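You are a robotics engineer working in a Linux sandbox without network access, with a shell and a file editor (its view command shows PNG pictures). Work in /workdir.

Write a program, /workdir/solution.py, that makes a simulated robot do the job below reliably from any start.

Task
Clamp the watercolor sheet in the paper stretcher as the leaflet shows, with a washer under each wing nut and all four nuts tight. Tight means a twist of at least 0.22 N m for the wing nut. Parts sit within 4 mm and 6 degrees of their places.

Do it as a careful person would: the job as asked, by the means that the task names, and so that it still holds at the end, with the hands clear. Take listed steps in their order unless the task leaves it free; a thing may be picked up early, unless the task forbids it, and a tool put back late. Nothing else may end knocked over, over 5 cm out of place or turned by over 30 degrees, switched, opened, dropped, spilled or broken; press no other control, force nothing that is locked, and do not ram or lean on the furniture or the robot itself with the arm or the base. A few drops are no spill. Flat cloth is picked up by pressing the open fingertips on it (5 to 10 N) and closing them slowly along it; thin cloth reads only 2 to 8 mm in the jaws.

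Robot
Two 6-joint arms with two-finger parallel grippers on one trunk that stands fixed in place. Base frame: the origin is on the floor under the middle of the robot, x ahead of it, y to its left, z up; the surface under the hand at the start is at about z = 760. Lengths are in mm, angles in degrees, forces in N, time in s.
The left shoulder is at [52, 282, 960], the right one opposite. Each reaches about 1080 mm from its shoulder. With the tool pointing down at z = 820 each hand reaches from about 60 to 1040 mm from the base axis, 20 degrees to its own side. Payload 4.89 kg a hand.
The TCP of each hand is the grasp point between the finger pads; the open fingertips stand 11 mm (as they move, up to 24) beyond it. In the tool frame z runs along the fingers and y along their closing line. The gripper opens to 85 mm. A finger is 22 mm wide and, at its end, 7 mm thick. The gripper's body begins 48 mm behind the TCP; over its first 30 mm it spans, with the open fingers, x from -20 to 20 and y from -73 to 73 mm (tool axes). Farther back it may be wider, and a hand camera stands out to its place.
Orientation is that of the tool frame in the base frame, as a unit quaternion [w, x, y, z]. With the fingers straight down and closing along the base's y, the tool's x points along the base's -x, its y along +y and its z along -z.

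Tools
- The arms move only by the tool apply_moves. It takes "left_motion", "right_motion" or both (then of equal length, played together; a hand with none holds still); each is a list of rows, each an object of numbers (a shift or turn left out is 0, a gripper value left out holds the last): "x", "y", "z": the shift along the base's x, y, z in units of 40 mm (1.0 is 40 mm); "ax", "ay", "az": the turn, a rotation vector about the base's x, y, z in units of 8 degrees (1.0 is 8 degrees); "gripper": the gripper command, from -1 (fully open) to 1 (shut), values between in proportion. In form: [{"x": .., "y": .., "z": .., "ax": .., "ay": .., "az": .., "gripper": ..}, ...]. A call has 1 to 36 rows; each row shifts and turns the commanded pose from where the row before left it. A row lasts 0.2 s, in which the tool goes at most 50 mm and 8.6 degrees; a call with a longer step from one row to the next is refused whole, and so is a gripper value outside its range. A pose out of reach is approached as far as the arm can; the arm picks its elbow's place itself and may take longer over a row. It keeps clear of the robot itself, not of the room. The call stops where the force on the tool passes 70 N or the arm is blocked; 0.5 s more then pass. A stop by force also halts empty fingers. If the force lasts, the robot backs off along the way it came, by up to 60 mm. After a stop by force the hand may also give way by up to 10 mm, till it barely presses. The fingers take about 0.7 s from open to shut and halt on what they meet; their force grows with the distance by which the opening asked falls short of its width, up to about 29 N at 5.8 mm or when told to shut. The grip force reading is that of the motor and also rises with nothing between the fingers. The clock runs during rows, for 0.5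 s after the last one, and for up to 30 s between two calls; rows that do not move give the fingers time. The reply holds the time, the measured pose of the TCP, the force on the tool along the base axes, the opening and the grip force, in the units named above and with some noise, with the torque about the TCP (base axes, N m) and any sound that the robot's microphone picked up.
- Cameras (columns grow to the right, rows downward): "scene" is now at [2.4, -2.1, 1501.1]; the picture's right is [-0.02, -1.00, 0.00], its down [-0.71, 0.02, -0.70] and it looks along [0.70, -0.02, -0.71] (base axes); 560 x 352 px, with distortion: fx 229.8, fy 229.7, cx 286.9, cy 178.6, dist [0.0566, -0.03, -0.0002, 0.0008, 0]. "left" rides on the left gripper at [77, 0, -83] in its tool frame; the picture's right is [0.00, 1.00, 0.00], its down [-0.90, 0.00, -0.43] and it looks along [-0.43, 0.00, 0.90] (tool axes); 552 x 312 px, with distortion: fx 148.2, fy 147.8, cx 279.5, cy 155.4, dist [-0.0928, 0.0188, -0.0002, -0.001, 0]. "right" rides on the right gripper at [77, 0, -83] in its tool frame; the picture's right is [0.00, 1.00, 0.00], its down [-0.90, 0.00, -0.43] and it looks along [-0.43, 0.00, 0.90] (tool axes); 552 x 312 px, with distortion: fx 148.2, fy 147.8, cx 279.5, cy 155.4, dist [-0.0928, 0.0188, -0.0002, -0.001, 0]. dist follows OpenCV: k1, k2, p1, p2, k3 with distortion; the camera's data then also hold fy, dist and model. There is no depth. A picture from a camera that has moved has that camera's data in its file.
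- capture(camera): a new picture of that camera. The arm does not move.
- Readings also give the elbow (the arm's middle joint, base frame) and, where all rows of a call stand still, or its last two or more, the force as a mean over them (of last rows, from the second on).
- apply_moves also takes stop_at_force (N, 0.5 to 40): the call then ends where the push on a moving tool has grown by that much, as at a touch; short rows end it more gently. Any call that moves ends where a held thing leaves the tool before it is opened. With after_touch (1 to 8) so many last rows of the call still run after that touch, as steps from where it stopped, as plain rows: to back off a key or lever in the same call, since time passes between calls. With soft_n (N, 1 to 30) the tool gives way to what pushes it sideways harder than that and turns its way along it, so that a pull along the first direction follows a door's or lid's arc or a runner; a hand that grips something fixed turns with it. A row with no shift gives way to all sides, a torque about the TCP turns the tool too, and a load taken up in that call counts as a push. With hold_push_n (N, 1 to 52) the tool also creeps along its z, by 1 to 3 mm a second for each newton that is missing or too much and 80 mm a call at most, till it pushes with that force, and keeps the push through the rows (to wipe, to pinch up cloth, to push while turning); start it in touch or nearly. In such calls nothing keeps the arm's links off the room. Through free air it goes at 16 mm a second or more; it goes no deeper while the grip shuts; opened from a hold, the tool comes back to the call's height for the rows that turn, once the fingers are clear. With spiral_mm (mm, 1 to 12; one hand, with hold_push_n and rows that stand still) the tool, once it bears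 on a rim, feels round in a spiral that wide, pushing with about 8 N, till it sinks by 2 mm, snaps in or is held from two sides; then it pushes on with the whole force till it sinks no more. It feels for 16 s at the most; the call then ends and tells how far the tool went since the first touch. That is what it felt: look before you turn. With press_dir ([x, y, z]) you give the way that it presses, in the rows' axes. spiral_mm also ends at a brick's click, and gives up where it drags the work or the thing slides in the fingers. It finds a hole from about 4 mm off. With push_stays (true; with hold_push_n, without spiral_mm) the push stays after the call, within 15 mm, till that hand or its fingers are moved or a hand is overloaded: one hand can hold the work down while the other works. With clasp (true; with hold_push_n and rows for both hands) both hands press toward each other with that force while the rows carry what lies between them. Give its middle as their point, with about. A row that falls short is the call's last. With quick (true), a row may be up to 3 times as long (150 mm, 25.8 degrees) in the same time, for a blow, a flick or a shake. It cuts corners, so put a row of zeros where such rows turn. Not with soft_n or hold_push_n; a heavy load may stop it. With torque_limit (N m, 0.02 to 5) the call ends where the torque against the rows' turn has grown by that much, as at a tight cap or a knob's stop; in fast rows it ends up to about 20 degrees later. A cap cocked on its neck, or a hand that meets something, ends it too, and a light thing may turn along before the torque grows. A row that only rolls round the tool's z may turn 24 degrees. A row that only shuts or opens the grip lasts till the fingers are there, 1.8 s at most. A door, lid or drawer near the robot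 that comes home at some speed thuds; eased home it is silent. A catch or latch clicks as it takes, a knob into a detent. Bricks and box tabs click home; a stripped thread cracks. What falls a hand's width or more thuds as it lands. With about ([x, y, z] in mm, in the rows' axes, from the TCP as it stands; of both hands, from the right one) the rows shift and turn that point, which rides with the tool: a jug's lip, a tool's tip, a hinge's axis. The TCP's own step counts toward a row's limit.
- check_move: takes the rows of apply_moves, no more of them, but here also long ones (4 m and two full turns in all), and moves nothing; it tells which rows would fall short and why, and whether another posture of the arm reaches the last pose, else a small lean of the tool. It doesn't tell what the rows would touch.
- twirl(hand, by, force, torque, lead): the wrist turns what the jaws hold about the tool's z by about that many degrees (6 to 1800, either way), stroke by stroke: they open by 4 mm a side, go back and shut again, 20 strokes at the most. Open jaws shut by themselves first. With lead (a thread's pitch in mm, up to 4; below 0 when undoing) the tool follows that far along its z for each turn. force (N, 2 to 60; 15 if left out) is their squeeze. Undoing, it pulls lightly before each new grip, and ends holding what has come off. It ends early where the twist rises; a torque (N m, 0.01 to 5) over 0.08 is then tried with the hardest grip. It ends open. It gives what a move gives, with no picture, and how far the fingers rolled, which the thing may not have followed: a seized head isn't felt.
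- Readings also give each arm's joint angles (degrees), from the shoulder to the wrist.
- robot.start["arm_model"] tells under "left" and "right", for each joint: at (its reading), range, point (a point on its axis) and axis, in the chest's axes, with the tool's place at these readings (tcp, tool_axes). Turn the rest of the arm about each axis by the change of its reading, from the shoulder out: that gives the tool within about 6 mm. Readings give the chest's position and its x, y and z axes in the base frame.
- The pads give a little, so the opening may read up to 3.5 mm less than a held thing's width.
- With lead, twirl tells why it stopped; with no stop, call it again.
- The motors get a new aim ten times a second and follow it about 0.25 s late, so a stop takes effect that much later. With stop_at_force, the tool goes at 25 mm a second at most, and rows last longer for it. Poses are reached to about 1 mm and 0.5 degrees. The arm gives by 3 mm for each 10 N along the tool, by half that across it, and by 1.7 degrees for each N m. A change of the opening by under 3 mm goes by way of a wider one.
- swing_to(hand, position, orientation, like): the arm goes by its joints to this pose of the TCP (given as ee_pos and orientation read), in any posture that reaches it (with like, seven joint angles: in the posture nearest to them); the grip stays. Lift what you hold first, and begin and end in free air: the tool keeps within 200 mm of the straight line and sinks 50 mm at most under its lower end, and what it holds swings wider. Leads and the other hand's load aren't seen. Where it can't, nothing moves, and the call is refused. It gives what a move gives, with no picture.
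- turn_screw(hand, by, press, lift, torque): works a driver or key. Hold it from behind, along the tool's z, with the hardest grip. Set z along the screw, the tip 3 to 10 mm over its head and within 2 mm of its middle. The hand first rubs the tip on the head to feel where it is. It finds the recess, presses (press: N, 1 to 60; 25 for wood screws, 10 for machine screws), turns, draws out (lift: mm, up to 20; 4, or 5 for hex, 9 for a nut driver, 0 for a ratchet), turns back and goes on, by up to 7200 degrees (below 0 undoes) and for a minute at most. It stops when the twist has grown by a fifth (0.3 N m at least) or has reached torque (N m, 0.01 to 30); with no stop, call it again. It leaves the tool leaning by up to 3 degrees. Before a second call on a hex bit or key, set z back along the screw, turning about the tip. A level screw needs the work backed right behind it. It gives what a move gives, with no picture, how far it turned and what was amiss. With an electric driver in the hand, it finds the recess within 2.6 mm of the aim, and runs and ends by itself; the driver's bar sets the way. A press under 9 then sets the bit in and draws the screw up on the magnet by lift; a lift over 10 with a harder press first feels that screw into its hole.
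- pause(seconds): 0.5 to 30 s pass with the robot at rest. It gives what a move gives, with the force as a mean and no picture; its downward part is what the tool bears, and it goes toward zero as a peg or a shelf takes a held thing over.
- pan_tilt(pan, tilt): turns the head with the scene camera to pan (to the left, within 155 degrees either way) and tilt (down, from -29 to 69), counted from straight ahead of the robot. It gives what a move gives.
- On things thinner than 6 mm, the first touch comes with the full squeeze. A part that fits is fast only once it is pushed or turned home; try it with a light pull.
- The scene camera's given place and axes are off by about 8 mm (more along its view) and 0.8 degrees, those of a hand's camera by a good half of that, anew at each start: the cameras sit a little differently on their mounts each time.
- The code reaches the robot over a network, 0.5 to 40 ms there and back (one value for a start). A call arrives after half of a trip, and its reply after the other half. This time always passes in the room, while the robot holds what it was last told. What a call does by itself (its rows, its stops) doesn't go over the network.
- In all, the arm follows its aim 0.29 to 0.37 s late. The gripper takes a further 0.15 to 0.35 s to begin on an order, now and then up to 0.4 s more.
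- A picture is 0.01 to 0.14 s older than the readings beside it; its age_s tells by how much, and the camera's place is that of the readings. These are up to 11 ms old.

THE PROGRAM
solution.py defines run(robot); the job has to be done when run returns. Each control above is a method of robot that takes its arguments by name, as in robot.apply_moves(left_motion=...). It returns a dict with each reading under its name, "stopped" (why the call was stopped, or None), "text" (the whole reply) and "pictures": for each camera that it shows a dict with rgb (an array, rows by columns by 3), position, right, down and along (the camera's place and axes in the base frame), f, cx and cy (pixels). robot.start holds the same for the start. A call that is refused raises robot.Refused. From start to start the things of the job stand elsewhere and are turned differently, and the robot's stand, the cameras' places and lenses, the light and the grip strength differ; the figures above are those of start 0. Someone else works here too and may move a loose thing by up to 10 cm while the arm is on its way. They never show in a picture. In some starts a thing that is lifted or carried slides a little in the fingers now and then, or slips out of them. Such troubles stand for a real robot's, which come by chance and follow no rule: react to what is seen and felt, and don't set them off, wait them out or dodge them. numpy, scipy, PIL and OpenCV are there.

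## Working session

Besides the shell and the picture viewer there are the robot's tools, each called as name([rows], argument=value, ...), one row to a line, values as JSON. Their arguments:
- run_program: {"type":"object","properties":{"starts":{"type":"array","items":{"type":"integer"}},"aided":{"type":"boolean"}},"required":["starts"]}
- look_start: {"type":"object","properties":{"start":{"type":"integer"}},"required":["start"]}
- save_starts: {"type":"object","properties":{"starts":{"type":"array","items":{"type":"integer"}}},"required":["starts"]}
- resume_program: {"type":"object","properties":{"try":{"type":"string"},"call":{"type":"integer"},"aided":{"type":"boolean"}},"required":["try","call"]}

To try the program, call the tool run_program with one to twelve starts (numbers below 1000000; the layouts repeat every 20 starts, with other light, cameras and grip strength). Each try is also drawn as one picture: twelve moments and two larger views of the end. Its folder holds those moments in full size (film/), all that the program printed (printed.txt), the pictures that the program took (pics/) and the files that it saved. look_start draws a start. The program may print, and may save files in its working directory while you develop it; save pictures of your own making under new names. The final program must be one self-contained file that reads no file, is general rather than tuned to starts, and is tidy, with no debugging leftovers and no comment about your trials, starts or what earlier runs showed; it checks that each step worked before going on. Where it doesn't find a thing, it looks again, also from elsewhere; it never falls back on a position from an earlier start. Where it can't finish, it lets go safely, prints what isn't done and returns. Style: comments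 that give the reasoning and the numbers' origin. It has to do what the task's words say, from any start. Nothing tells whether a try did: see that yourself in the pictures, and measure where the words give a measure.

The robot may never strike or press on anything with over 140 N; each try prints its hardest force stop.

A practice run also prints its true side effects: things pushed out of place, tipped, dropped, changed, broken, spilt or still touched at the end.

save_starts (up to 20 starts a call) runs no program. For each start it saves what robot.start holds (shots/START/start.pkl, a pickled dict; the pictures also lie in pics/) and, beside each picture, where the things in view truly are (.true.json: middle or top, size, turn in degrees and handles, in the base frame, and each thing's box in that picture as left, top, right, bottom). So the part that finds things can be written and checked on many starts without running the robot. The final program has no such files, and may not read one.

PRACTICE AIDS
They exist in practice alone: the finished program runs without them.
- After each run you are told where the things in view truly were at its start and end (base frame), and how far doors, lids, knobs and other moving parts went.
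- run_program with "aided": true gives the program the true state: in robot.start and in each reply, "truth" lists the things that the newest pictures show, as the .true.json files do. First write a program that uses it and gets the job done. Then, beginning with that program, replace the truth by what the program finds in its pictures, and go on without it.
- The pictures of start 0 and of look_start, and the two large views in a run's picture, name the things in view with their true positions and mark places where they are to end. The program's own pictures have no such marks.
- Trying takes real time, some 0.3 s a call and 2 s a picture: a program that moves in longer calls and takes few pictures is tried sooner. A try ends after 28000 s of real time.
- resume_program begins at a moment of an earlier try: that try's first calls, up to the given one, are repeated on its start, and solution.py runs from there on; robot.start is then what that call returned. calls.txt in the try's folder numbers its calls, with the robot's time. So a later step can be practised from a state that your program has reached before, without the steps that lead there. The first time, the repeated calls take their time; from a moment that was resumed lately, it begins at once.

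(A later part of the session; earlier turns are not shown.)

```bash
cd /workdir && ls && wc -l src/*.py && cat build.sh && cat hooks.py && cat sm.sh lg.sh
```

```text
base.py
build.sh
cal1.py
calf.py
cam.py
data.py
dev.py
fixL0.npy
fixR0.npy
hooks.py
lay.py
lg.sh
m1.py
pics
runs
sh.py
shots
sm.sh
sol_019.py
solution.py
src
src_old1
src_old2
src_old3
start0
t1.py
t10.py
t11.py
t12.py
t13.py
t14.py
t15.py
t16.py
t17.py
t18.py
t19.py
t2.py
t20.py
t21.py
t22.py
t23.py
t24.py
t25.py
t3.py
t4.py
t5.py
t6.py
t7.py
t8.py
t9.py
tr.py
v
x1.py
x2.py
x3.py
  156 src/a_geometry.py
  302 src/b_vision.py
  131 src/c_finding.py
  205 src/d_motion.py
  231 src/e_place.py
  529 src/f_job.py
 1554 total
#!/bin/bash
cd /workdir
if [ "$1" = final ]; then cat src/[a-z]_*.py | grep -v '#D$' > solution.py; else cat src/[a-z]_*.py hooks.py $@ > solution.py; fi
python3 -c "import ast;ast.parse(open('/workdir/solution.py').read())" && wc -l solution.py


# ---- development hooks
import pickle, time, traceback, builtins
np.set_printoptions(precision=2, suppress=True, linewidth=200)
_call, _look, _run = Rig.call, Hand.look, run
_n = [0]; _log = open("log.txt", "w"); say = builtins.print
def print(*a):
    say(*a, file=_log, flush=True)
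    if a and isinstance(a[0], str) and a[0].startswith(("Done", "Not done", "SETBACK")): say("#%d" % _n[0], " ".join(map(str, a))[:110])
def _logcall(self, control, **a):
    r = _call(self, control, **a); _n[0] += 1
    for h in (self.left, self.right):
        if h.name + "_motion" in a or a.get("hand") == h.name or control == "pause":
            o = {k: v for k, v in a.items() if "motion" not in k}
            print("#%d t%.0f %s n%d" % (_n[0], self.state["time_s"], h.name[0], len(a.get(h.name + "_motion", []))), h.pose.p, "yaw %.1f lean %.1f" % (tool_yaw(h.pose), lean(-h.pose.R[:, 2])), "F", h.reading("force"), "T", h.reading("ft_torque"), "w", h.opening, o or "", (r or "")[:100], self.state.get("sound") or "")
    return r
def _loglook(self):
    v = _look(self); _n[0] += 1
    print("#%d look %s" % (_n[0], self.name))
    pickle.dump(dict(rgb=v.rgb.astype("u1"), given=(v.given.p, v.given.R), focal=v.focal, middle=v.middle, dist=v.dist, tool=(v.tool.p, v.tool.R), opening=v.opening, mount=self.mount, cast=self.cast, hand=self.name), open("v%04d.pkl" % _n[0], "wb"))
    return v
Rig.call, Hand.look = _logcall, _loglook
def run(robot):
    try: _run(robot)
    except Exception: print(traceback.format_exc()); say(traceback.format_exc()[-300:])
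#!/bin/bash
# summary of a run: sm.sh 016_start60 [from] [to]
awk -v a=${2:-0} -v b=${3:-99999} '/^#[0-9]/{n=substr($1,2)+0; next} n>=a&&n<=b{print "#" n, $0}' runs/$1*/log.txt | grep -vE "base fits|hover base|^#[0-9]+ (left|right|base) |  bar |  washer " | sed -E 's/np.float64//g; s/array//g; s/([0-9]\.[0-9]{2})[0-9]+/\1/g; s/ +/ /g; s/\[ /[/g; s/ \]/]/g' | cut -c1-${4:-130}
#!/bin/bash
# lg.sh run from to [width]
awk -v a=$2 -v b=$3 '/^#[0-9]/{n=substr($1,2)+0} n>=a&&n<=b' runs/$1*/log.txt | sed -E 's/np.float64//g; s/array//g; s/([0-9]\.[0-9]{2})[0-9]+/\1/g; s/ +/ /g; s/\[ /[/g; s/ \]/]/g; s/stopped in row ([0-9]+) \([a-z]+ hand\): the/STOP\1/; s/force on the tool changed by as much as was asked.*/touch/; s/.stop_at_force.: /saf/' | cut -c1-${4:-170}
```

```bash
cd /workdir && cat src/a_geometry.py src/b_vision.py
```

```text
import itertools

import cv2
import numpy as np
from scipy.optimize import least_squares
from scipy.spatial.transform import Rotation

# ------------------------------------------------------------------------------------------
# Geometry.  Millimetres and degrees throughout; part sizes are measured from close pictures.
# ------------------------------------------------------------------------------------------
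UP = np.array([0.0, 0.0, 1.0])
TABLE_Z = 760.0                 # given with the robot; the camera calibration refines it
CAMERA_IN_TOOL = np.array([77.0, 0.0, -83.0])
FULL_OPENING = 85.0

BASE_SIZE = (236.0, 170.0, 20.0)             # its edges are eased by 1.75 mm
STUD_X, STUD_Y, STUD_TOP = 92.0, 61.0, 47.0     # in the base's frame, from its underside
SHEET_SIZE = (210.0, 148.0, 0.8)
BAR_WIDTH, BAR_HEIGHT = 26.0, 14.0              # the laps are 26 mm long and half as high
WASHER_RADIUS, WASHER_HEIGHT = 10.0, 5.0
HUB_HEIGHT, NUT_HEIGHT = 10.5, 20.0
BOARD_HEIGHT = 8.0                              # the grey boards that the parts come on
REST_HEIGHT, PEG_HEIGHT = 24.0, 15.0            # of the sheet and the washers as they come
SHEET_TOP = BASE_SIZE[2] + SHEET_SIZE[2]        # heights in the stretcher's frame
FRAME_TOP = SHEET_TOP + BAR_HEIGHT
NUT_SEAT = FRAME_TOP + WASHER_HEIGHT


def vec(x=0.0, y=0.0, z=0.0):
    return np.array([x, y, z], float)


def unit(v):
    return v / np.linalg.norm(v, axis=-1, keepdims=True)


def turn(rotvec):
    return Rotation.from_rotvec(rotvec, degrees=True).as_matrix()


def rotvec(matrix):
    return Rotation.from_matrix(matrix).as_rotvec(degrees=True)


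def wrap(angle, period=360.0):
    return (angle + period / 2) % period - period / 2


def heading(v):
    return float(np.degrees(np.arctan2(v[1], v[0])))


def toward(yaw):
    return vec(np.cos(np.radians(yaw)), np.sin(np.radians(yaw)))


def lean(v):
    """Angle between a direction and straight up."""
    return float(np.degrees(np.arccos(np.clip(v[2], -1, 1))))


class Pose:
    """A place p and axes R (columns); a * b chains two poses, a(x) maps points."""

    def __init__(self, p=(0, 0, 0), R=np.eye(3)):
        self.p, self.R = np.array(p, float), np.array(R, float)

    def __call__(self, points):
        return np.asarray(points, float) @ self.R.T + self.p

    def __mul__(self, other):
        return Pose(self(other.p), self.R @ other.R)

    def inverse(self):
        return Pose(-self.R.T @ self.p, self.R.T)

    def moved(self, shift, spin=(0, 0, 0)):
        """Shifted, and turned about its own place; both along the outer frame's axes."""
        return Pose(self.p + shift, turn(spin) @ self.R)

    @property
    def yaw(self):
        return heading(self.R[:, 0])


def flat(p, yaw=0.0):
    return Pose(p, turn(UP * yaw))


def facing(pose, yaw):
    """The same pose of a part that is alike end for end, with its x within 90 degrees of yaw."""
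    return pose if abs(wrap(pose.yaw - yaw)) <= 90 else pose * flat((0, 0, 0), 180)


def apart(a, b):
    """The distance between two points as seen from above."""
    return float(np.hypot(*(a - b)[:2]))


def downward(yaw=0.0, tilt=0.0):
    """Tool axes with the fingers down.  The camera looks along yaw; tilt swings them back."""
    return turn(UP * yaw) @ turn((0, tilt, 0)) @ np.diag([-1.0, 1.0, -1.0])


def fingertip(opening):
    """How far the tips stand beyond the TCP: they swing on 57 mm links, from 11 to 24 mm."""
    return 24.2 - 57.0 + np.sqrt(57.0 ** 2 - (opening / 2 - 6.0) ** 2)


def box(xs, ys, zs):
    return np.array(list(itertools.product(xs, ys, zs)), float)


def disc(radius, z, centre=(0.0, 0.0), corners=24):
    a = np.linspace(0, 2 * np.pi, corners, endpoint=False)
    return np.c_[centre[0] + radius * np.cos(a), centre[1] + radius * np.sin(a), np.full(corners, z)]


class Shape:
    """A part as convex solids (corner lists), the rims of its holes, and a test for its colour."""

    def __init__(self, name, colour, solids, holes=(), spacing=4.0):
        self.name, self.colour, self.solids, self.holes = name, colour, solids, holes
        self.spacing = spacing
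        self.corners = np.concatenate(solids)


def bar_shape(name, hole_x, lap_zs):
    half, sides = BAR_WIDTH / 2, (-BAR_WIDTH / 2, BAR_WIDTH / 2)
    solids = [box((half - hole_x, hole_x - half), sides, (-7, 7)),
              box((-hole_x - half, hole_x + half), sides, lap_zs)]
    shape = Shape(name, "mahogany", solids, [disc(3.5, lap_zs[1], (s * hole_x, 0), 12) for s in (1, -1)], 3.0)
    shape.hole_x, shape.lap_zs = hole_x, lap_zs
    return shape


def wing(side):
    profile = [(5.5, 3), (11, 4.5), (16, 10), (17, 14), (15.5, 18.5), (13, 20), (9.5, 19.5), (7, 15), (5.5, 10)]
    return np.array([(side * r, y, z) for r, z in profile for y in (-1.8, 1.8)])


STUDS = np.array([(STUD_X, STUD_Y), (-STUD_X, -STUD_Y), (STUD_X, -STUD_Y), (-STUD_X, STUD_Y)])

# Frames: x along the length (the wings), z up; the origin is under the middle, for bars in it.
BASE = Shape("stretcher", "pine", [np.r_[box((-118, 118), (-85, 85), (1.75, BASE_SIZE[2] - 1.75)),
                                         box((-116.25, 116.25), (-83.25, 83.25), (0, BASE_SIZE[2]))]])
SHEET = Shape("sheet", "white", [box((-105, 105), (-74, 74), (0, SHEET_SIZE[2]))],
              [disc(4.5, SHEET_SIZE[2], s, 12) for s in STUDS])
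FRAME = Shape("frame", "mahogany", [box((-105, 105), (s * 48, s * 74), (SHEET_TOP, FRAME_TOP)) for s in (1, -1)]
              + [box((s * 79, s * 105), (-74, 74), (SHEET_TOP, FRAME_TOP)) for s in (1, -1)])
SHORT_BAR = bar_shape("short bar", STUD_Y, (-7, 0))
LONG_BAR = bar_shape("long bar", STUD_X, (0, 7))
WASHER = Shape("washer", "nylon", [np.r_[disc(WASHER_RADIUS, 0), disc(WASHER_RADIUS, WASHER_HEIGHT)]], (), 1.5)
NUT = Shape("wing nut", "brass", [np.r_[disc(7.0, 0), disc(6.3, HUB_HEIGHT)], wing(1), wing(-1)], (), 1.2)


# ------------------------------------------------------------------------------------------
# Pictures
# ------------------------------------------------------------------------------------------
def ramp(x, low, high):
    return np.clip((x - low) / (high - low), 0.0, 1.0)


def sample(image, uv, how=cv2.INTER_LINEAR):
    uv = np.asarray(uv, np.float32)
    return cv2.remap(image, uv[..., 0], uv[..., 1], how)


def peak_offset(before, at, after):
    """Where a parabola through three samples peaks, from the middle one."""
    return np.clip((before - after) / np.minimum(2 * (before - 2 * at + after), -1e-9), -0.5, 0.5)


class View:
    """One picture with its camera; `tool` and `opening` tell where the own fingers hide things."""

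    def __init__(self, picture, mount=np.zeros(6), cast=None, tool=None, opening=FULL_OPENING):
        self.rgb = np.asarray(picture["rgb"], np.float32)
        u, _, vt = np.linalg.svd(np.array([picture[k] for k in ("right", "down", "along")], float).T)
        self.given = Pose(picture["position"], u @ vt)
        self.focal = np.array([picture["f"], picture.get("fy", picture["f"])])
        self.middle = np.array([picture["cx"], picture["cy"]])
        self.dist = np.array(picture.get("dist", np.zeros(5)), float)
        self.tool, self.opening = tool, opening
        self.cast = self.own_cast() if cast is None else cast
        self.set_mount(mount)

    def set_mount(self, mount):
        """Corrects the given camera pose by a shift and a turn in the camera's own axes."""
        self.camera = self.given * Pose(mount[:3], turn(mount[3:6]))
        self.cache = {}

    def own_cast(self):
        """The median log colour ratios: most of the room is near grey, so this is the cast."""
        part = self.rgb[:self.rgb.shape[0] * 2 // 3] + 3
        return np.median(np.log(part[..., :2] / part[..., 1:]).reshape(-1, 2), axis=0)

    def distort(self, x, y):
        k1, k2, p1, p2, k3 = self.dist
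        r2 = x * x + y * y
        gain = 1 + r2 * (k1 + r2 * (k2 + r2 * k3))
        return (x * gain + 2 * p1 * x * y + p2 * (r2 + 2 * x * x),
                y * gain + p1 * (r2 + 2 * y * y) + 2 * p2 * x * y)

    def project(self, points):
        q = (np.asarray(points, float) - self.camera.p) @ self.camera.R
        # The lens polynomial folds back far outside the picture, so such points are pushed away.
        off_axis = np.hypot(q[..., 0], q[..., 1])
        limit = 2.4 if self.dist[1] >= 0 else 1.6
        depth = np.maximum(q[..., 2], off_axis / limit + 1e-6)
        uv = np.stack(self.distort(q[..., 0] / depth, q[..., 1] / depth), -1) * self.focal
        return self.middle + uv * np.where(depth > q[..., 2], 3.0, 1.0)[..., None]

    def plan(self, image, area, z, step=1.0, how=cv2.INTER_LINEAR):
        """The image as seen from above on the level z; rows run along x, columns along y."""
        x, y = np.meshgrid(np.arange(area[0], area[1], step), np.arange(area[2], area[3], step), indexing="ij")
        return sample(image, self.project(np.stack([x, y, np.full_like(x, z)], -1)), how)

    def paint(self, solids, pose, grow=0):
        """The mask of convex solids; their edges are cut up because the lens bends them."""
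        mask = np.zeros(self.rgb.shape[:2], np.uint8)
        for solid in solids:
            ring = pose(solid)[self.hull(pose(solid))]
            dense = np.linspace(ring, np.roll(ring, -1, 0), 8, endpoint=False).swapaxes(0, 1)
            cv2.fillPoly(mask, [np.int32(self.project(dense.reshape(-1, 3)) * 8)], 1, shift=3)
        return cv2.dilate(mask, np.ones((2 * grow + 1,) * 2, np.uint8))

    def gnomonic(self, points, toward):
        """Central projection on a plane that faces `toward`; straight lines stay straight."""
        axis = unit(toward - self.camera.p)
        across = unit(np.cross(self.camera.R[:, 1], axis))
        d = points - self.camera.p
        return 1000 * np.c_[d @ across, d @ np.cross(axis, across)] / np.maximum(d @ axis, 1.0)[:, None]

    def hull(self, points):
        xy = self.gnomonic(points, points.mean(0)).astype(np.float32)
        return cv2.convexHull(xy, returnPoints=False).ravel()

    @property
    def clear(self):
        """1 where the picture shows the room, 0 at its border and on the own gripper."""
        if "clear" not in self.cache:
            mask = np.zeros(self.rgb.shape[:2], np.uint8)
            mask[2:-2, 20:-20] = 1
            if self.tool is not None:
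                tip, gap = fingertip(self.opening), self.opening / 2
                solids = [box((-20, 20), (-75, 75), (-75, tip - 62))]
                for s in (1, -1):
                    solids.append(box((-11, 11), (s * gap, s * (gap + 8)), (tip - 40, tip)))
                    solids.append(np.r_[box((-11, 11), (s * gap, s * (gap + 9)), (tip - 8,)),
                                        box((-18, 18), (s * gap, s * (gap + 22)), (tip - 42,)),
                                        box((-20, 20), (0, s * 72), (-70,))])
                mask[self.paint(solids, self.tool, 2) > 0] = 0
            self.cache["clear"] = mask
        return self.cache["clear"]

    def colour(self, name):
        """How much each pixel looks like a material, 0 to 1, from log ratios less the cast.

        As (red/green, green/blue) the cloth reads (0, 0), the grey boards (-0.06, -0.12), the
        base (0.06, 0.12), the bars (0.25, 0.1), red print (0.7, -0.2) and brass (0.2, 0.8).
        """
        if name not in self.cache:
            rgb = cv2.GaussianBlur(self.rgb, (0, 0), 0.6) + 3
            red = np.log(rgb[..., 0] / rgb[..., 1]) - self.cast[0]
            yellow = np.log(rgb[..., 1] / rgb[..., 2]) - self.cast[1]
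            light = np.log(rgb[..., 1] / np.median(rgb[:rgb.shape[0] * 2 // 3, :, 1]))
            if name == "pine":
                like = ramp(red + yellow, 0.03, 0.16) * ramp(red, 0.22, 0.14) * ramp(yellow, 0.45, 0.3)
            elif name == "mahogany":
                like = (ramp(red, 0.06, 0.17) * ramp(red - yellow, -0.12, -0.02) * ramp(red - yellow, 0.5, 0.35)
                        * ramp(yellow, -0.16, -0.08))
            elif name == "wood":
                like = np.maximum(self.colour("pine"), self.colour("mahogany"))
            elif name == "brass":
                like = ramp(yellow + 0.25 * np.clip(-light, -0.5, 0.6), 0.3, 0.6) * ramp(red, 0.5, 0.35)
            elif name == "nylon":       # small and white: lighter than what lies around it
                nearby = cv2.medianBlur(self.rgb[..., 1].astype(np.uint8), 41) + 3.0
                like = ramp(np.log(rgb[..., 1] / nearby), 0.05, 0.4) * ramp(red + yellow, 0.22, 0.12)
            else:
                like = ramp(light, -0.1, 1.0) * ramp(red + yellow, 0.12, 0.04)
            self.cache[name] = like.astype(np.float32)
        return self.cache[name]


def calibrate(views, area, table_z, free_height):
    """Finds how a hand camera really sits, from the cloth's print seen in several poses.

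    The right mount makes all views agree on the table's plane.  Returns the mount, the table's
    height, and the median disagreement that is left (mm).
    """
    guess, half = np.r_[np.zeros(6), table_z], 10
    for reach in (26, 4, 3):        # the given mount can put the print 25 mm off
        for view in views:
            view.set_mount(guess)
        plans = [v.plan(v.rgb.mean(2), area, guess[6], 1.0, cv2.INTER_CUBIC) for v in views]
        margin = np.ones((2 * (half + min(reach, 12)) + 1,) * 2, np.uint8)
        usable = [cv2.erode(v.plan(v.clear, area, guess[6], 1.0, cv2.INTER_NEAREST), margin, borderValue=0)
                  for v in views]
        padded = [cv2.copyMakeBorder(p, *[reach] * 4, cv2.BORDER_REPLICATE) for p in plans]
        pairs = []
        for i, j in itertools.combinations(range(len(views)), 2):
            corners = cv2.goodFeaturesToTrack(plans[i], 100, 0.01, 10, mask=usable[i] & usable[j], blockSize=9)
            found = []
            for c, r in ([] if corners is None else corners[:, 0].astype(int)):
                match = cv2.matchTemplate(
                    padded[j][r - half:r + half + 2 * reach + 1, c - half:c + half + 2 * reach + 1],
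                    plans[i][r - half:r + half + 1, c - half:c + half + 1], cv2.TM_CCOEFF_NORMED)
                a, b = np.unravel_index(match.argmax(), match.shape)
                if match[a, b] > 0.85 and 0 < a < 2 * reach and 0 < b < 2 * reach:
                    spot = vec(area[0] + r, area[2] + c, guess[6])
                    found.append((spot, spot + vec(a - reach + peak_offset(*match[a - 1:a + 2, b]),
                                                   b - reach + peak_offset(*match[a, b - 1:b + 2]))))
            if found:
                pairs.append([(views[k].given, views[k].camera.inverse()(spots))
                              for k, spots in zip((i, j), np.swapaxes(found, 0, 1))])
        if sum(len(pair[0][1]) for pair in pairs) < 40:
            return np.zeros(6), table_z, np.inf

        def landing(x, given, rays):
            camera = given * Pose(x[:3], turn(x[3:6]))
            rays = rays @ camera.R.T
            return camera.p[:2] + rays[:, :2] * (x[6] - camera.p[2]) / rays[:, 2:]

        def misfit(x):
            gaps = [(landing(x, *a) - landing(x, *b)).ravel() for a, b in pairs]
            return np.concatenate(gaps + [np.full(20, (x[6] - table_z) * (0.02 if free_height else 3.0))])

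        result = least_squares(misfit, guess, loss="cauchy", f_scale=0.4 if reach < 10 else 1.0)
        guess = result.x
    return guess[:6], guess[6], float(np.median(np.abs(result.fun)))


# ------------------------------------------------------------------------------------------
# Fitting a part's outline to pictures
# ------------------------------------------------------------------------------------------
ON_LEVEL = (50, 50, 0, 0, 0, 30)        # how freely a fit may shift (mm) and turn (degrees)
ANY_WAY = (50, 50, 50, 30, 30, 30)


def outline(shape, pose, view):
    """Points of the part on its visible outline, and the picture's direction out of the part."""
    solids = [pose(s) for s in shape.solids]
    middle = pose(shape.corners).mean(0)
    flats = [view.gnomonic(s, middle).astype(np.float32) for s in solids]
    hulls = [cv2.convexHull(f, returnPoints=False).ravel() for f in flats]
    rings = [(k, solids[k][h], 1) for k, h in enumerate(hulls)]
    rings += [(None, pose(rim)[view.hull(pose(rim))], -1) for rim in shape.holes if pose.R[2, 2] > 0]
    points, ahead, signs, on_hole = [], [], [], []
    for k, ring, sign in rings:
        edges = np.roll(ring, -1, 0) - ring
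        lengths = np.linalg.norm(edges, axis=1)
        ends = np.cumsum(lengths)
        along = np.arange(0.5 * shape.spacing, ends[-1], shape.spacing if sign > 0 else 1.5)
        n = np.searchsorted(ends, along)
        spots = ring[n] + edges[n] * (1 - (ends[n] - along) / lengths[n])[:, None]
        xy = view.gnomonic(spots, middle)
        outward = view.gnomonic(spots + 0.1 * unit(edges[n]), middle) - xy
        outward = unit(np.c_[outward[:, 1], -outward[:, 0]] + 1e-12)
        keep = np.ones(len(spots), bool)
        if k is not None:       # where another of its solids lies right outside, there is no outline
            probes = xy + outward * 700 / np.linalg.norm(middle - view.camera.p)
            for other, (f, h) in enumerate(zip(flats, hulls)):
                if other != k:
                    keep &= [cv2.pointPolygonTest(f[h], (float(x), float(y)), False) < 0 for x, y in probes]
        points.append(spots[keep])
        ahead.append(spots[keep] + 0.1 * unit(edges[n])[keep])
        signs.append(np.full(keep.sum(), sign))
    points, ahead, signs = map(np.concatenate, (points, ahead, signs))
    tangent = unit(view.project(ahead) - view.project(points) + 1e-12)
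    return points, np.c_[tangent[:, 1], -tangent[:, 0]] * signs[:, None], signs < 0


def find_edges(shape, pose, view, reach, clear):
    """Looks up to `reach` pixels across the outline for the part's edge.

    An edge is where the colour changes most while the part's own colour ends.  Returns the
    points, their directions, where the edge was found, how plain it is there (0 to 1), and
    which points are on holes.
    """
    points, normals, on_hole = outline(shape, pose, view)
    uv = view.project(points)
    steps = np.arange(-reach - 2.5, reach + 2.6, 0.5)
    seen = sample(clear, uv[:, None] + normals[:, None] * vec(-2, 0, 2)[:, None], cv2.INTER_NEAREST).all(1)
    if seen.sum() < 4:
        return points[:0], normals[:0], uv[:0], np.zeros(0), on_hole[:0]
    points, normals, uv, on_hole = points[seen], normals[seen], uv[seen], on_hole[seen]
    lines = uv[:, None] + normals[:, None] * steps[:, None]
    sideways = 0.8 * np.c_[normals[:, 1], -normals[:, 0]][:, None]
    rgb = sum(sample(view.rgb, lines + s * sideways, cv2.INTER_CUBIC) for s in (-1, 0, 1)) / 3
    like = sample(view.colour(shape.colour), lines)
    if shape.colour == "mahogany":      # a bar's hole shows its own dark wall, so it goes by brightness
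        light = rgb.mean(2)
        like[on_hole] = (light / (light.max(1, keepdims=True) + 1))[on_hole]
    n = len(steps)
    ending = sum(like[:, 5 - k:n - 5 - k] - like[:, 5 + k:n - 5 + k] for k in (2, 3, 4, 5)) / 4
    change = np.linalg.norm(rgb[:, 6:n - 4] - rgb[:, 4:n - 6], axis=2)
    inner = steps[5:-5]
    score = np.maximum(ending, 0) * change * np.exp(-0.5 * (inner / (reach + 0.5)) ** 2)
    score *= sample(clear, lines[:, 5:-5], cv2.INTER_NEAREST)
    rows, best = np.arange(len(uv)), np.clip(score.argmax(1), 1, len(inner) - 2)
    plain = ramp(ending[rows, best], 0.08, 0.35) * ramp(change[rows, best], 1.5, 6.0)
    for _ in range(2):                  # climb to the steepest point, which blur does not shift
        near = np.stack([change[rows, best + k] for k in (-1, 0, 1)])
        best = np.clip(best + near.argmax(0) - 1, 1, len(inner) - 2)
    offset = inner[best] + 0.5 * peak_offset(*(change[rows, best + k] for k in (-1, 0, 1)))
    return points, normals, uv + normals * offset[:, None], plain, on_hole


def fit(shape, start, views, freedom=ANY_WAY, reaches=(6, 4, 2, 1.5), axes=np.eye(3), hidden=()):
    """Moves a part's pose until its outline lies on the edges in the pictures.

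    `freedom` is the expected size of the shifts along and the turns about `axes` (0: none);
    `hidden` lists (shape, pose) of things in front.  The returned pose carries `quality`, the
    share of its visible outline that lies on an edge, and `holes`, the same for its holes alone.
    """
    freedom = np.array(freedom, float)
    masks = []
    for view in views:
        mask = view.clear.copy()
        for other, where in hidden:
            mask[view.paint(other.solids, where, 2) > 0] = 0
        masks.append(mask)

    def posed(x):
        return start.moved(axes @ (x[:3] * freedom[:3]), axes @ (x[3:] * freedom[3:]))

    def gaps(x, found):
        pose = posed(x)
        return np.concatenate([((v.project(pose(local)) - at) * normals).sum(1) for v, local, normals, at in found])

    x = np.zeros(6)
    for reach in reaches:
        pose, found, plain, on_hole = posed(x), [], [], []
        for view, mask in zip(views, masks):
            points, normals, at, clarity, holes = find_edges(shape, pose, view, reach, mask)
            found.append((view, pose.inverse()(points), normals, at))
            plain.append(clarity)
            on_hole.append(holes)
        plain, on_hole = np.concatenate(plain), np.concatenate(on_hole)
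        gap = gaps(x, found)
        if len(gap) == 0:
            break
        slope = np.stack([(gaps(x + 1e-3 * e, found) - gap) / 1e-3 for e in np.eye(6)], 1)
        step = np.zeros(6)
        for scale in np.geomspace(reach, max(0.3, reach / 4), 6):
            # Neighbouring points err together, hence an error of a whole pixel for each of them.
            weight = plain / (1 + ((gap + slope @ step) / scale) ** 2)
            step = -np.linalg.solve(slope.T @ (weight[:, None] * slope) + np.eye(6), slope.T @ (weight * gap) + x)
        x = x + step
    pose = posed(x)
    gap = gaps(x, found)
    agrees = plain * ramp(np.abs(gap), 1.0, 0.5)
    pose.quality = float(agrees.mean()) if len(gap) >= 12 else 0.0
    pose.holes = float(agrees[on_hole].mean()) if on_hole.any() else 0.0
    return pose
```

```bash
cd /workdir && cat src/c_finding.py src/d_motion.py
```

```text
# ------------------------------------------------------------------------------------------
# Finding the parts
# ------------------------------------------------------------------------------------------
def around(p, reach):
    """A square area (x from, x to, y from, y to) about a point."""
    return p[0] - reach, p[0] + reach, p[1] - reach, p[1] + reach


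def evidence(views, colour, area, z, step):
    """Plans of where a colour is, as the mean of the views that see each spot, and of what is seen."""
    seen = sum(v.plan(v.clear.astype(np.float32), area, z, step) for v in views)
    like = sum(v.plan(v.colour(colour) * v.clear, area, z, step) for v in views)
    return like / np.maximum(seen, 1.0), np.minimum(seen, 1.0)


def patches(views, colour, area, z, length, width, count, border=np.inf):
    """The places where a rectangle (or a border along its inside) has the colour and its surroundings do not."""
    step = float(np.clip(width / 8, 1.0, 4.0))
    like, seen = evidence(views, colour, area, z, step)
    rim = np.clip(width / 2, 6.0, 20.0)
    half = int((np.hypot(length, width) / 2 + rim) / step)
    x, y = np.mgrid[-half:half + 1, -half:half + 1] * step

    def mean_over(region, if_unseen):
        """Hidden spots count for little, and against the part."""
        kernel = np.float32(region / region.sum())
        total, share = (cv2.filter2D(p, -1, kernel, borderType=cv2.BORDER_CONSTANT) for p in (like, seen))
        return (total + 0.2 * (1 - share) * if_unseen) / (share + 0.2 * (1 - share))

    yaws = np.arange(0.0, 180.0, 4.0 if length > 1.2 * width else 180.0)
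    scores = []
    for c, s in zip(np.cos(np.radians(yaws)), np.sin(np.radians(yaws))):
        outside = np.maximum(np.abs(x * c + y * s) - length / 2, np.abs(y * c - x * s) - width / 2)
        inside = (outside < 0) & (outside > -border)
        scores.append(mean_over(inside, 0.0) - mean_over(~inside & (outside < rim), 0.7))
    best, best_yaw = np.max(scores, 0), yaws[np.argmax(scores, 0)]
    found = []
    while len(found) < count and best.max() > 0.15:
        r, c = np.unravel_index(best.argmax(), best.shape)
        pose = flat((area[0] + r * step, area[2] + c * step, z), best_yaw[r, c])
        pose.contrast = float(best[r, c])
        found.append(pose)
        x, y = np.indices(best.shape) * step
        local = pose.inverse()(np.stack([x + area[0], y + area[2], np.full_like(x, z)], -1))
        best[(np.abs(local[..., 0]) < length * 0.75 + 4) & (np.abs(local[..., 1]) < width * 0.8 + 4)] = 0
    return found


def best_of(poses, least):
    """The best fit, or None where even that has less than this quality."""
    return max((p for p in poses if p.quality >= least), key=lambda p: p.quality, default=None)


def find_sheet(views, area, z):
    """The leaflet is white too, but only the sheet has the four holes."""
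    starts = patches(views, SHEET.colour, area, z, *SHEET_SIZE[:2], 3)
    poses = [fit(SHEET, p, views, (50, 50, 20, 5, 5, 30), (8, 6, 4, 2, 1.5)) for p in starts]
    return best_of([p for p in poses if p.holes > 0.4 and contrast(SHEET, p, views) > 0.15], 0.5)


def find_washers(views, area, z):
    """The washers that lie with their underside at z, best first."""
    starts = patches(views, WASHER.colour, area, z + WASHER_HEIGHT, 17.0, 17.0, 6)
    poses = [fit(WASHER, p.moved(-UP * WASHER_HEIGHT), views, (10, 10, 0, 0, 0, 0), (3, 2, 1.5)) for p in starts]
    return sorted((p for p in poses if p.quality > 0.5 and contrast(WASHER, p, views) > 0.35), key=lambda p: -p.quality)


def fit_bar(shape, start, views):
    """A bar may lean on an edge; seen from above its roll has several near fits, so all are tried."""
    return best_of([fit(shape, start * Pose(R=turn((roll, 0, 0))), views, reaches=(6, 4, 3, 2, 1.5))
                    for roll in (0, -16, 16, -30, 30)], 0.0)


def find_bars(views, area, table_z):
    """All bars in the area as (shape, pose), best first."""
    found = []
    for shape in (SHORT_BAR, LONG_BAR):
        for start in patches(views, "mahogany", area, table_z + 22, np.ptp(shape.corners[:, 0]), BAR_WIDTH, 8):
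            if start.contrast > 0.25:
                pose = fit(shape, start.moved(-UP * 5), views)
                if pose.quality > 0.25 and pose.holes > 0.15 and table_z < pose.p[2] < table_z + 65:
                    found.append((pose.quality + pose.holes + start.contrast, shape, pose))
    bars = []
    for _, shape, pose in sorted(found, key=lambda f: -f[0]):
        # A short bar also fits on part of a long one, and the other way round, but less well.
        offsets = [other.inverse()(pose.p) for _, other in bars]
        if not any(abs(d[0]) < 80 and abs(d[1]) < 14 for d in offsets):
            bars.append((shape, pose))
    return bars


def brass_spots(views, area, table_z):
    """Where nuts may be, best first: yellow print is thinner and paler than a nut's hub."""
    return [p for p in patches(views, "brass", area, table_z + 11, 13.0, 13.0, 8) if p.contrast > 0.2]


def contrast(shape, pose, views):
    """How much more the part's colour shows inside its outline than just outside."""
    values = []
    for view in views:
        inner = view.paint(shape.solids, pose)
        ring = cv2.dilate(inner, np.ones((7, 7), np.uint8)) - inner
        inner, ring = (inner & view.clear) > 0, (ring & view.clear) > 0
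        if inner.any() and ring.any():
            values.append(view.colour(shape.colour)[inner].mean() - view.colour(shape.colour)[ring].mean())
    return float(np.mean(values)) if values else 0.0


def find_nut(views, near, table_z, reach=25.0):
    """The full pose of the nut nearest to a point, whether it stands, leans or lies."""
    area, peaks = around(near, reach), []
    for z in table_z + np.arange(6.0, 60.0, 3.0):      # the views agree only at its true height
        like = np.min([evidence([v], "brass", area, z, 1.0)[0] for v in views], 0)
        like = cv2.GaussianBlur(like, (0, 0), 4.0)
        r, c = np.unravel_index(like.argmax(), like.shape)
        peaks.append((like[r, c], vec(area[0] + r, area[2] + c, z)))
    strength, middle = max(peaks, key=lambda peak: peak[0])
    if strength < 0.25:
        return None
    standing = [flat(middle, yaw) * Pose(-UP * 7) for yaw in range(0, 180, 12)]
    lying = [flat(middle, yaw) * Pose(R=turn((90, 0, 0))) * flat(-UP * 7, roll)
             for yaw in range(0, 360, 20) for roll in (-16, 16)]
    poses = []
    for starts, count in ((standing, 3), (lying, 4)):
        for start in sorted(starts, key=lambda p: -contrast(NUT, p, views))[:count]:
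            pose = fit(NUT, start, views, (10, 10, 10, 20, 20, 20), (4, 3, 3, 2, 2, 1.5))
            pose.quality = (pose.quality + contrast(NUT, pose, views)) / 2
            poses.append(pose)
    return best_of(poses, 0.4)


# ------------------------------------------------------------------------------------------
# Moving
# ------------------------------------------------------------------------------------------
STEP, SPIN = 45.0, 8.0          # per row, a little under the robot's 50 mm and 8.6 degrees
TRAVEL_Z = TABLE_Z + 108.0      # TCP height at which the tips and a held part clear a fitted nut
MAX_ROWS = 36
MARGIN = 15.0                   # so much of the arm's stretch is kept in reserve


class Unfinished(Exception):
    """A step cannot be done."""


class Setback(Exception):
    """A try at a step has failed; it has to begin again with a new look."""


def row(shift=(0, 0, 0), spin=(0, 0, 0)):
    """One row of apply_moves, whose units are 40 mm and 8 degrees."""
    values = np.r_[np.divide(shift, 40.0), np.divide(spin, 8.0)]
    return dict(zip(("x", "y", "z", "ax", "ay", "az"), map(float, values)))


def grip_row(opening):
    return {"gripper": float(1 - 2 * np.clip(opening / FULL_OPENING, 0, 1))}


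def roll_rows(angle, step=22.5):
    """Rows that turn an upright tool about the vertical; such rows may be 24 degrees long."""
    count = max(1, int(np.ceil(abs(angle) / step)))
    return [row(spin=UP * angle / count) for _ in range(count)]


def tool_yaw(pose):
    """The heading from the hand's camera to its fingers."""
    return heading(-pose.R[:, 0])


def rows_between(start, goal, step=STEP, count=1):
    shift, spin = goal.p - start.p, rotvec(goal.R @ start.R.T)
    count = max(count, int(np.ceil(max(np.linalg.norm(shift) / step, np.linalg.norm(spin) / SPIN))))
    return [row(shift / count, spin / count) for _ in range(count)]


def eye(place, yaw=0.0, tilt=0.0):
    """The tool pose that puts the hand's camera at a place; at tilt 25 it looks straight down."""
    R = downward(yaw, tilt)
    return Pose(place - R @ CAMERA_IN_TOOL, R)


class Rig:
    """The robot and its latest readings."""

    def __init__(self, robot):
        self.robot, self.state = robot, robot.start
        self.left, self.right = Hand(self, "left", 1), Hand(self, "right", -1)

    def call(self, control, **arguments):
        """Returns why the call was stopped, or None."""
        try:
            self.state = getattr(self.robot, control)(**arguments)
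        except self.robot.Refused as refusal:
            raise Setback(f"{control} was refused: {refusal}")
        return self.state["stopped"]

    def move_both(self, left, right):
        """Both hands go straight to their goals through free air."""
        count = max(len(rows_between(self.left.pose, left)), len(rows_between(self.right.pose, right)))
        self.call("apply_moves", left_motion=rows_between(self.left.pose, left, count=count),
                  right_motion=rows_between(self.right.pose, right, count=count))


class Hand:
    """One arm.  Every move starts from the measured pose, so errors do not add up."""

    def __init__(self, rig, name, side):
        self.rig, self.name, self.side = rig, name, side
        self.shoulder = vec(60, 420 * side, 960)        # where the arm's first two axes cross
        self.mount, self.cast = np.zeros(6), None
        self.load = None

    def reading(self, what):
        return np.array(self.rig.state[f"{self.name}_{what}"], float)

    @property
    def pose(self):
        return Pose(self.reading("ee_pos"), Rotation.from_quat(np.roll(self.reading("orientation"), -1)).as_matrix())

    @property
    def opening(self):
        return float(self.reading("grip_width"))

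    def bearing(self, place):
        """The heading of the arm's plane, which passes 134 mm beside the wrist.

        With the fingers down it is also the tool's yaw in the middle of the wrist's 350 degrees.
        """
        out = place - self.shoulder
        return heading(out) + self.side * np.degrees(np.arcsin(134 / max(np.hypot(*out[:2]), 134)))

    def spare(self, pose):
        """How much farther the arm could stretch at this pose; the lengths are those of its arm_model."""
        wrist = pose(-242 * UP)
        across = toward(self.bearing(wrist) + 90)
        span = wrist + 100 * unit(np.cross(across, pose.R[:, 2])) - self.shoulder
        return 817 - np.linalg.norm(span - across * (span @ across))

    def reaches(self, place):
        return self.spare(Pose((*place[:2], TRAVEL_Z), downward())) >= MARGIN

    def within_reach(self, pose):
        """The pose, drawn toward the shoulder as far as is needed."""
        while self.spare(pose) < MARGIN:
            pose = pose.moved(5 * unit(self.shoulder - pose.p))
        return pose

    def wound(self, pose):
        """The tool's yaw, counted so that it does not jump within the wrist's range."""
        return self.bearing(pose.p) + wrap(tool_yaw(pose) - self.bearing(pose.p))

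    @property
    def roll_left(self):
        """How far the upright tool may still turn clockwise, with 25 degrees to spare."""
        return self.wound(self.pose) - self.bearing(self.pose.p) + 150

    def look(self):
        picture = self.rig.robot.capture(camera=self.name)["pictures"][self.name]
        return View(picture, self.mount, self.cast, self.pose, self.opening)

    def play(self, rows, **options):
        for first in range(0, len(rows), MAX_ROWS):
            motion = {f"{self.name}_motion": rows[first:first + MAX_ROWS]}
            stopped = self.rig.call("apply_moves", **motion, **options)
            if stopped:
                return stopped
        return None

    def move(self, *goals, step=STEP, opening=None, **options):
        poses = [self.pose, *goals]
        rows = [r for a, b in zip(poses, poses[1:]) for r in rows_between(a, b, step)]
        if opening is not None:
            rows[0].update(grip_row(opening))
        return self.play(rows, **options)

    def shift(self, by, **options):
        return self.move(self.pose.moved(by), **options)

    def grip(self, opening):
        self.play([grip_row(opening)])

    def lift(self):
        """The upward force on the tool as a mean over a second, which leaves 0.3 N of noise."""
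        self.play([row()] * 6)
        return self.reading("force")[2]

    def go(self, *goals, **options):
        """A move through free air, which has to arrive with whatever is held."""
        stopped = self.move(*goals, **options)
        if stopped:
            raise Setback(f"the {self.name} hand was stopped: {stopped}")
        if np.linalg.norm(self.pose.p - goals[-1].p) > 25:
            raise Setback(f"the {self.name} hand cannot reach {goals[-1].p.round()}")
        if self.load and not self.holding:
            raise Setback(f"the {self.load.shape.name} has slipped out of the fingers")

    @property
    def holding(self):
        return self.load is not None and self.opening > 0.6 * self.load.width

    def travel(self, goal, opening=None):
        """Up, across and down, so that nothing on the table is in the way."""
        if self.pose.p[2] < TRAVEL_Z - 3:
            self.go(self.pose.moved(UP * (TRAVEL_Z - self.pose.p[2])))
        here, over = self.pose, goal.moved(UP * max(0.0, TRAVEL_Z - goal.p[2]))
        first, last = self.wound(here), self.wound(goal)
        parts = int(abs(last - first) // 140) + 1       # the short way round might pass the wrist's stop
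        way = [Pose(here.p + (over.p - here.p) * k / parts, downward(first + (last - first) * k / parts))
               for k in range(1, parts)]
        self.go(*way, over, *[goal] * int(goal.p[2] < TRAVEL_Z), opening=opening)

    def settle(self, goal, point=(0, 0, 0)):
        """Corrects the few millimetres by which a long move ends off, for a point that rides with the tool.

        The arm reaches poses in steps of about 1 mm and 0.6 degrees; less than half a step is left alone.
        """
        for _ in range(5):
            here = self.pose
            spin = rotvec(goal.R @ here.R.T)
            spin *= np.abs(spin) > 0.35
            shift = goal(point) - here.moved(0, spin)(point)
            shift *= np.abs(shift) > (0.6, 0.6, 1.0)
            if not (spin.any() or shift.any()):
                return
            count = max(3, len(rows_between(here, here.moved(shift, spin), 10)))
            stopped = self.play([row(shift / count, spin / count) for _ in range(count)], stop_at_force=6)
            if stopped:
                raise Setback(f"the {self.name} hand was stopped: {stopped}")
        if np.linalg.norm(shift) > 3 or np.linalg.norm(spin) > 4:
            raise Setback(f"the {self.name} hand cannot reach {goal.p.round()}")

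    def look_from(self, place, yaw=0.0, tilt=0.0, opening=None):
        self.travel(self.within_reach(eye(place, yaw, tilt)), opening)
        return self.look()
```

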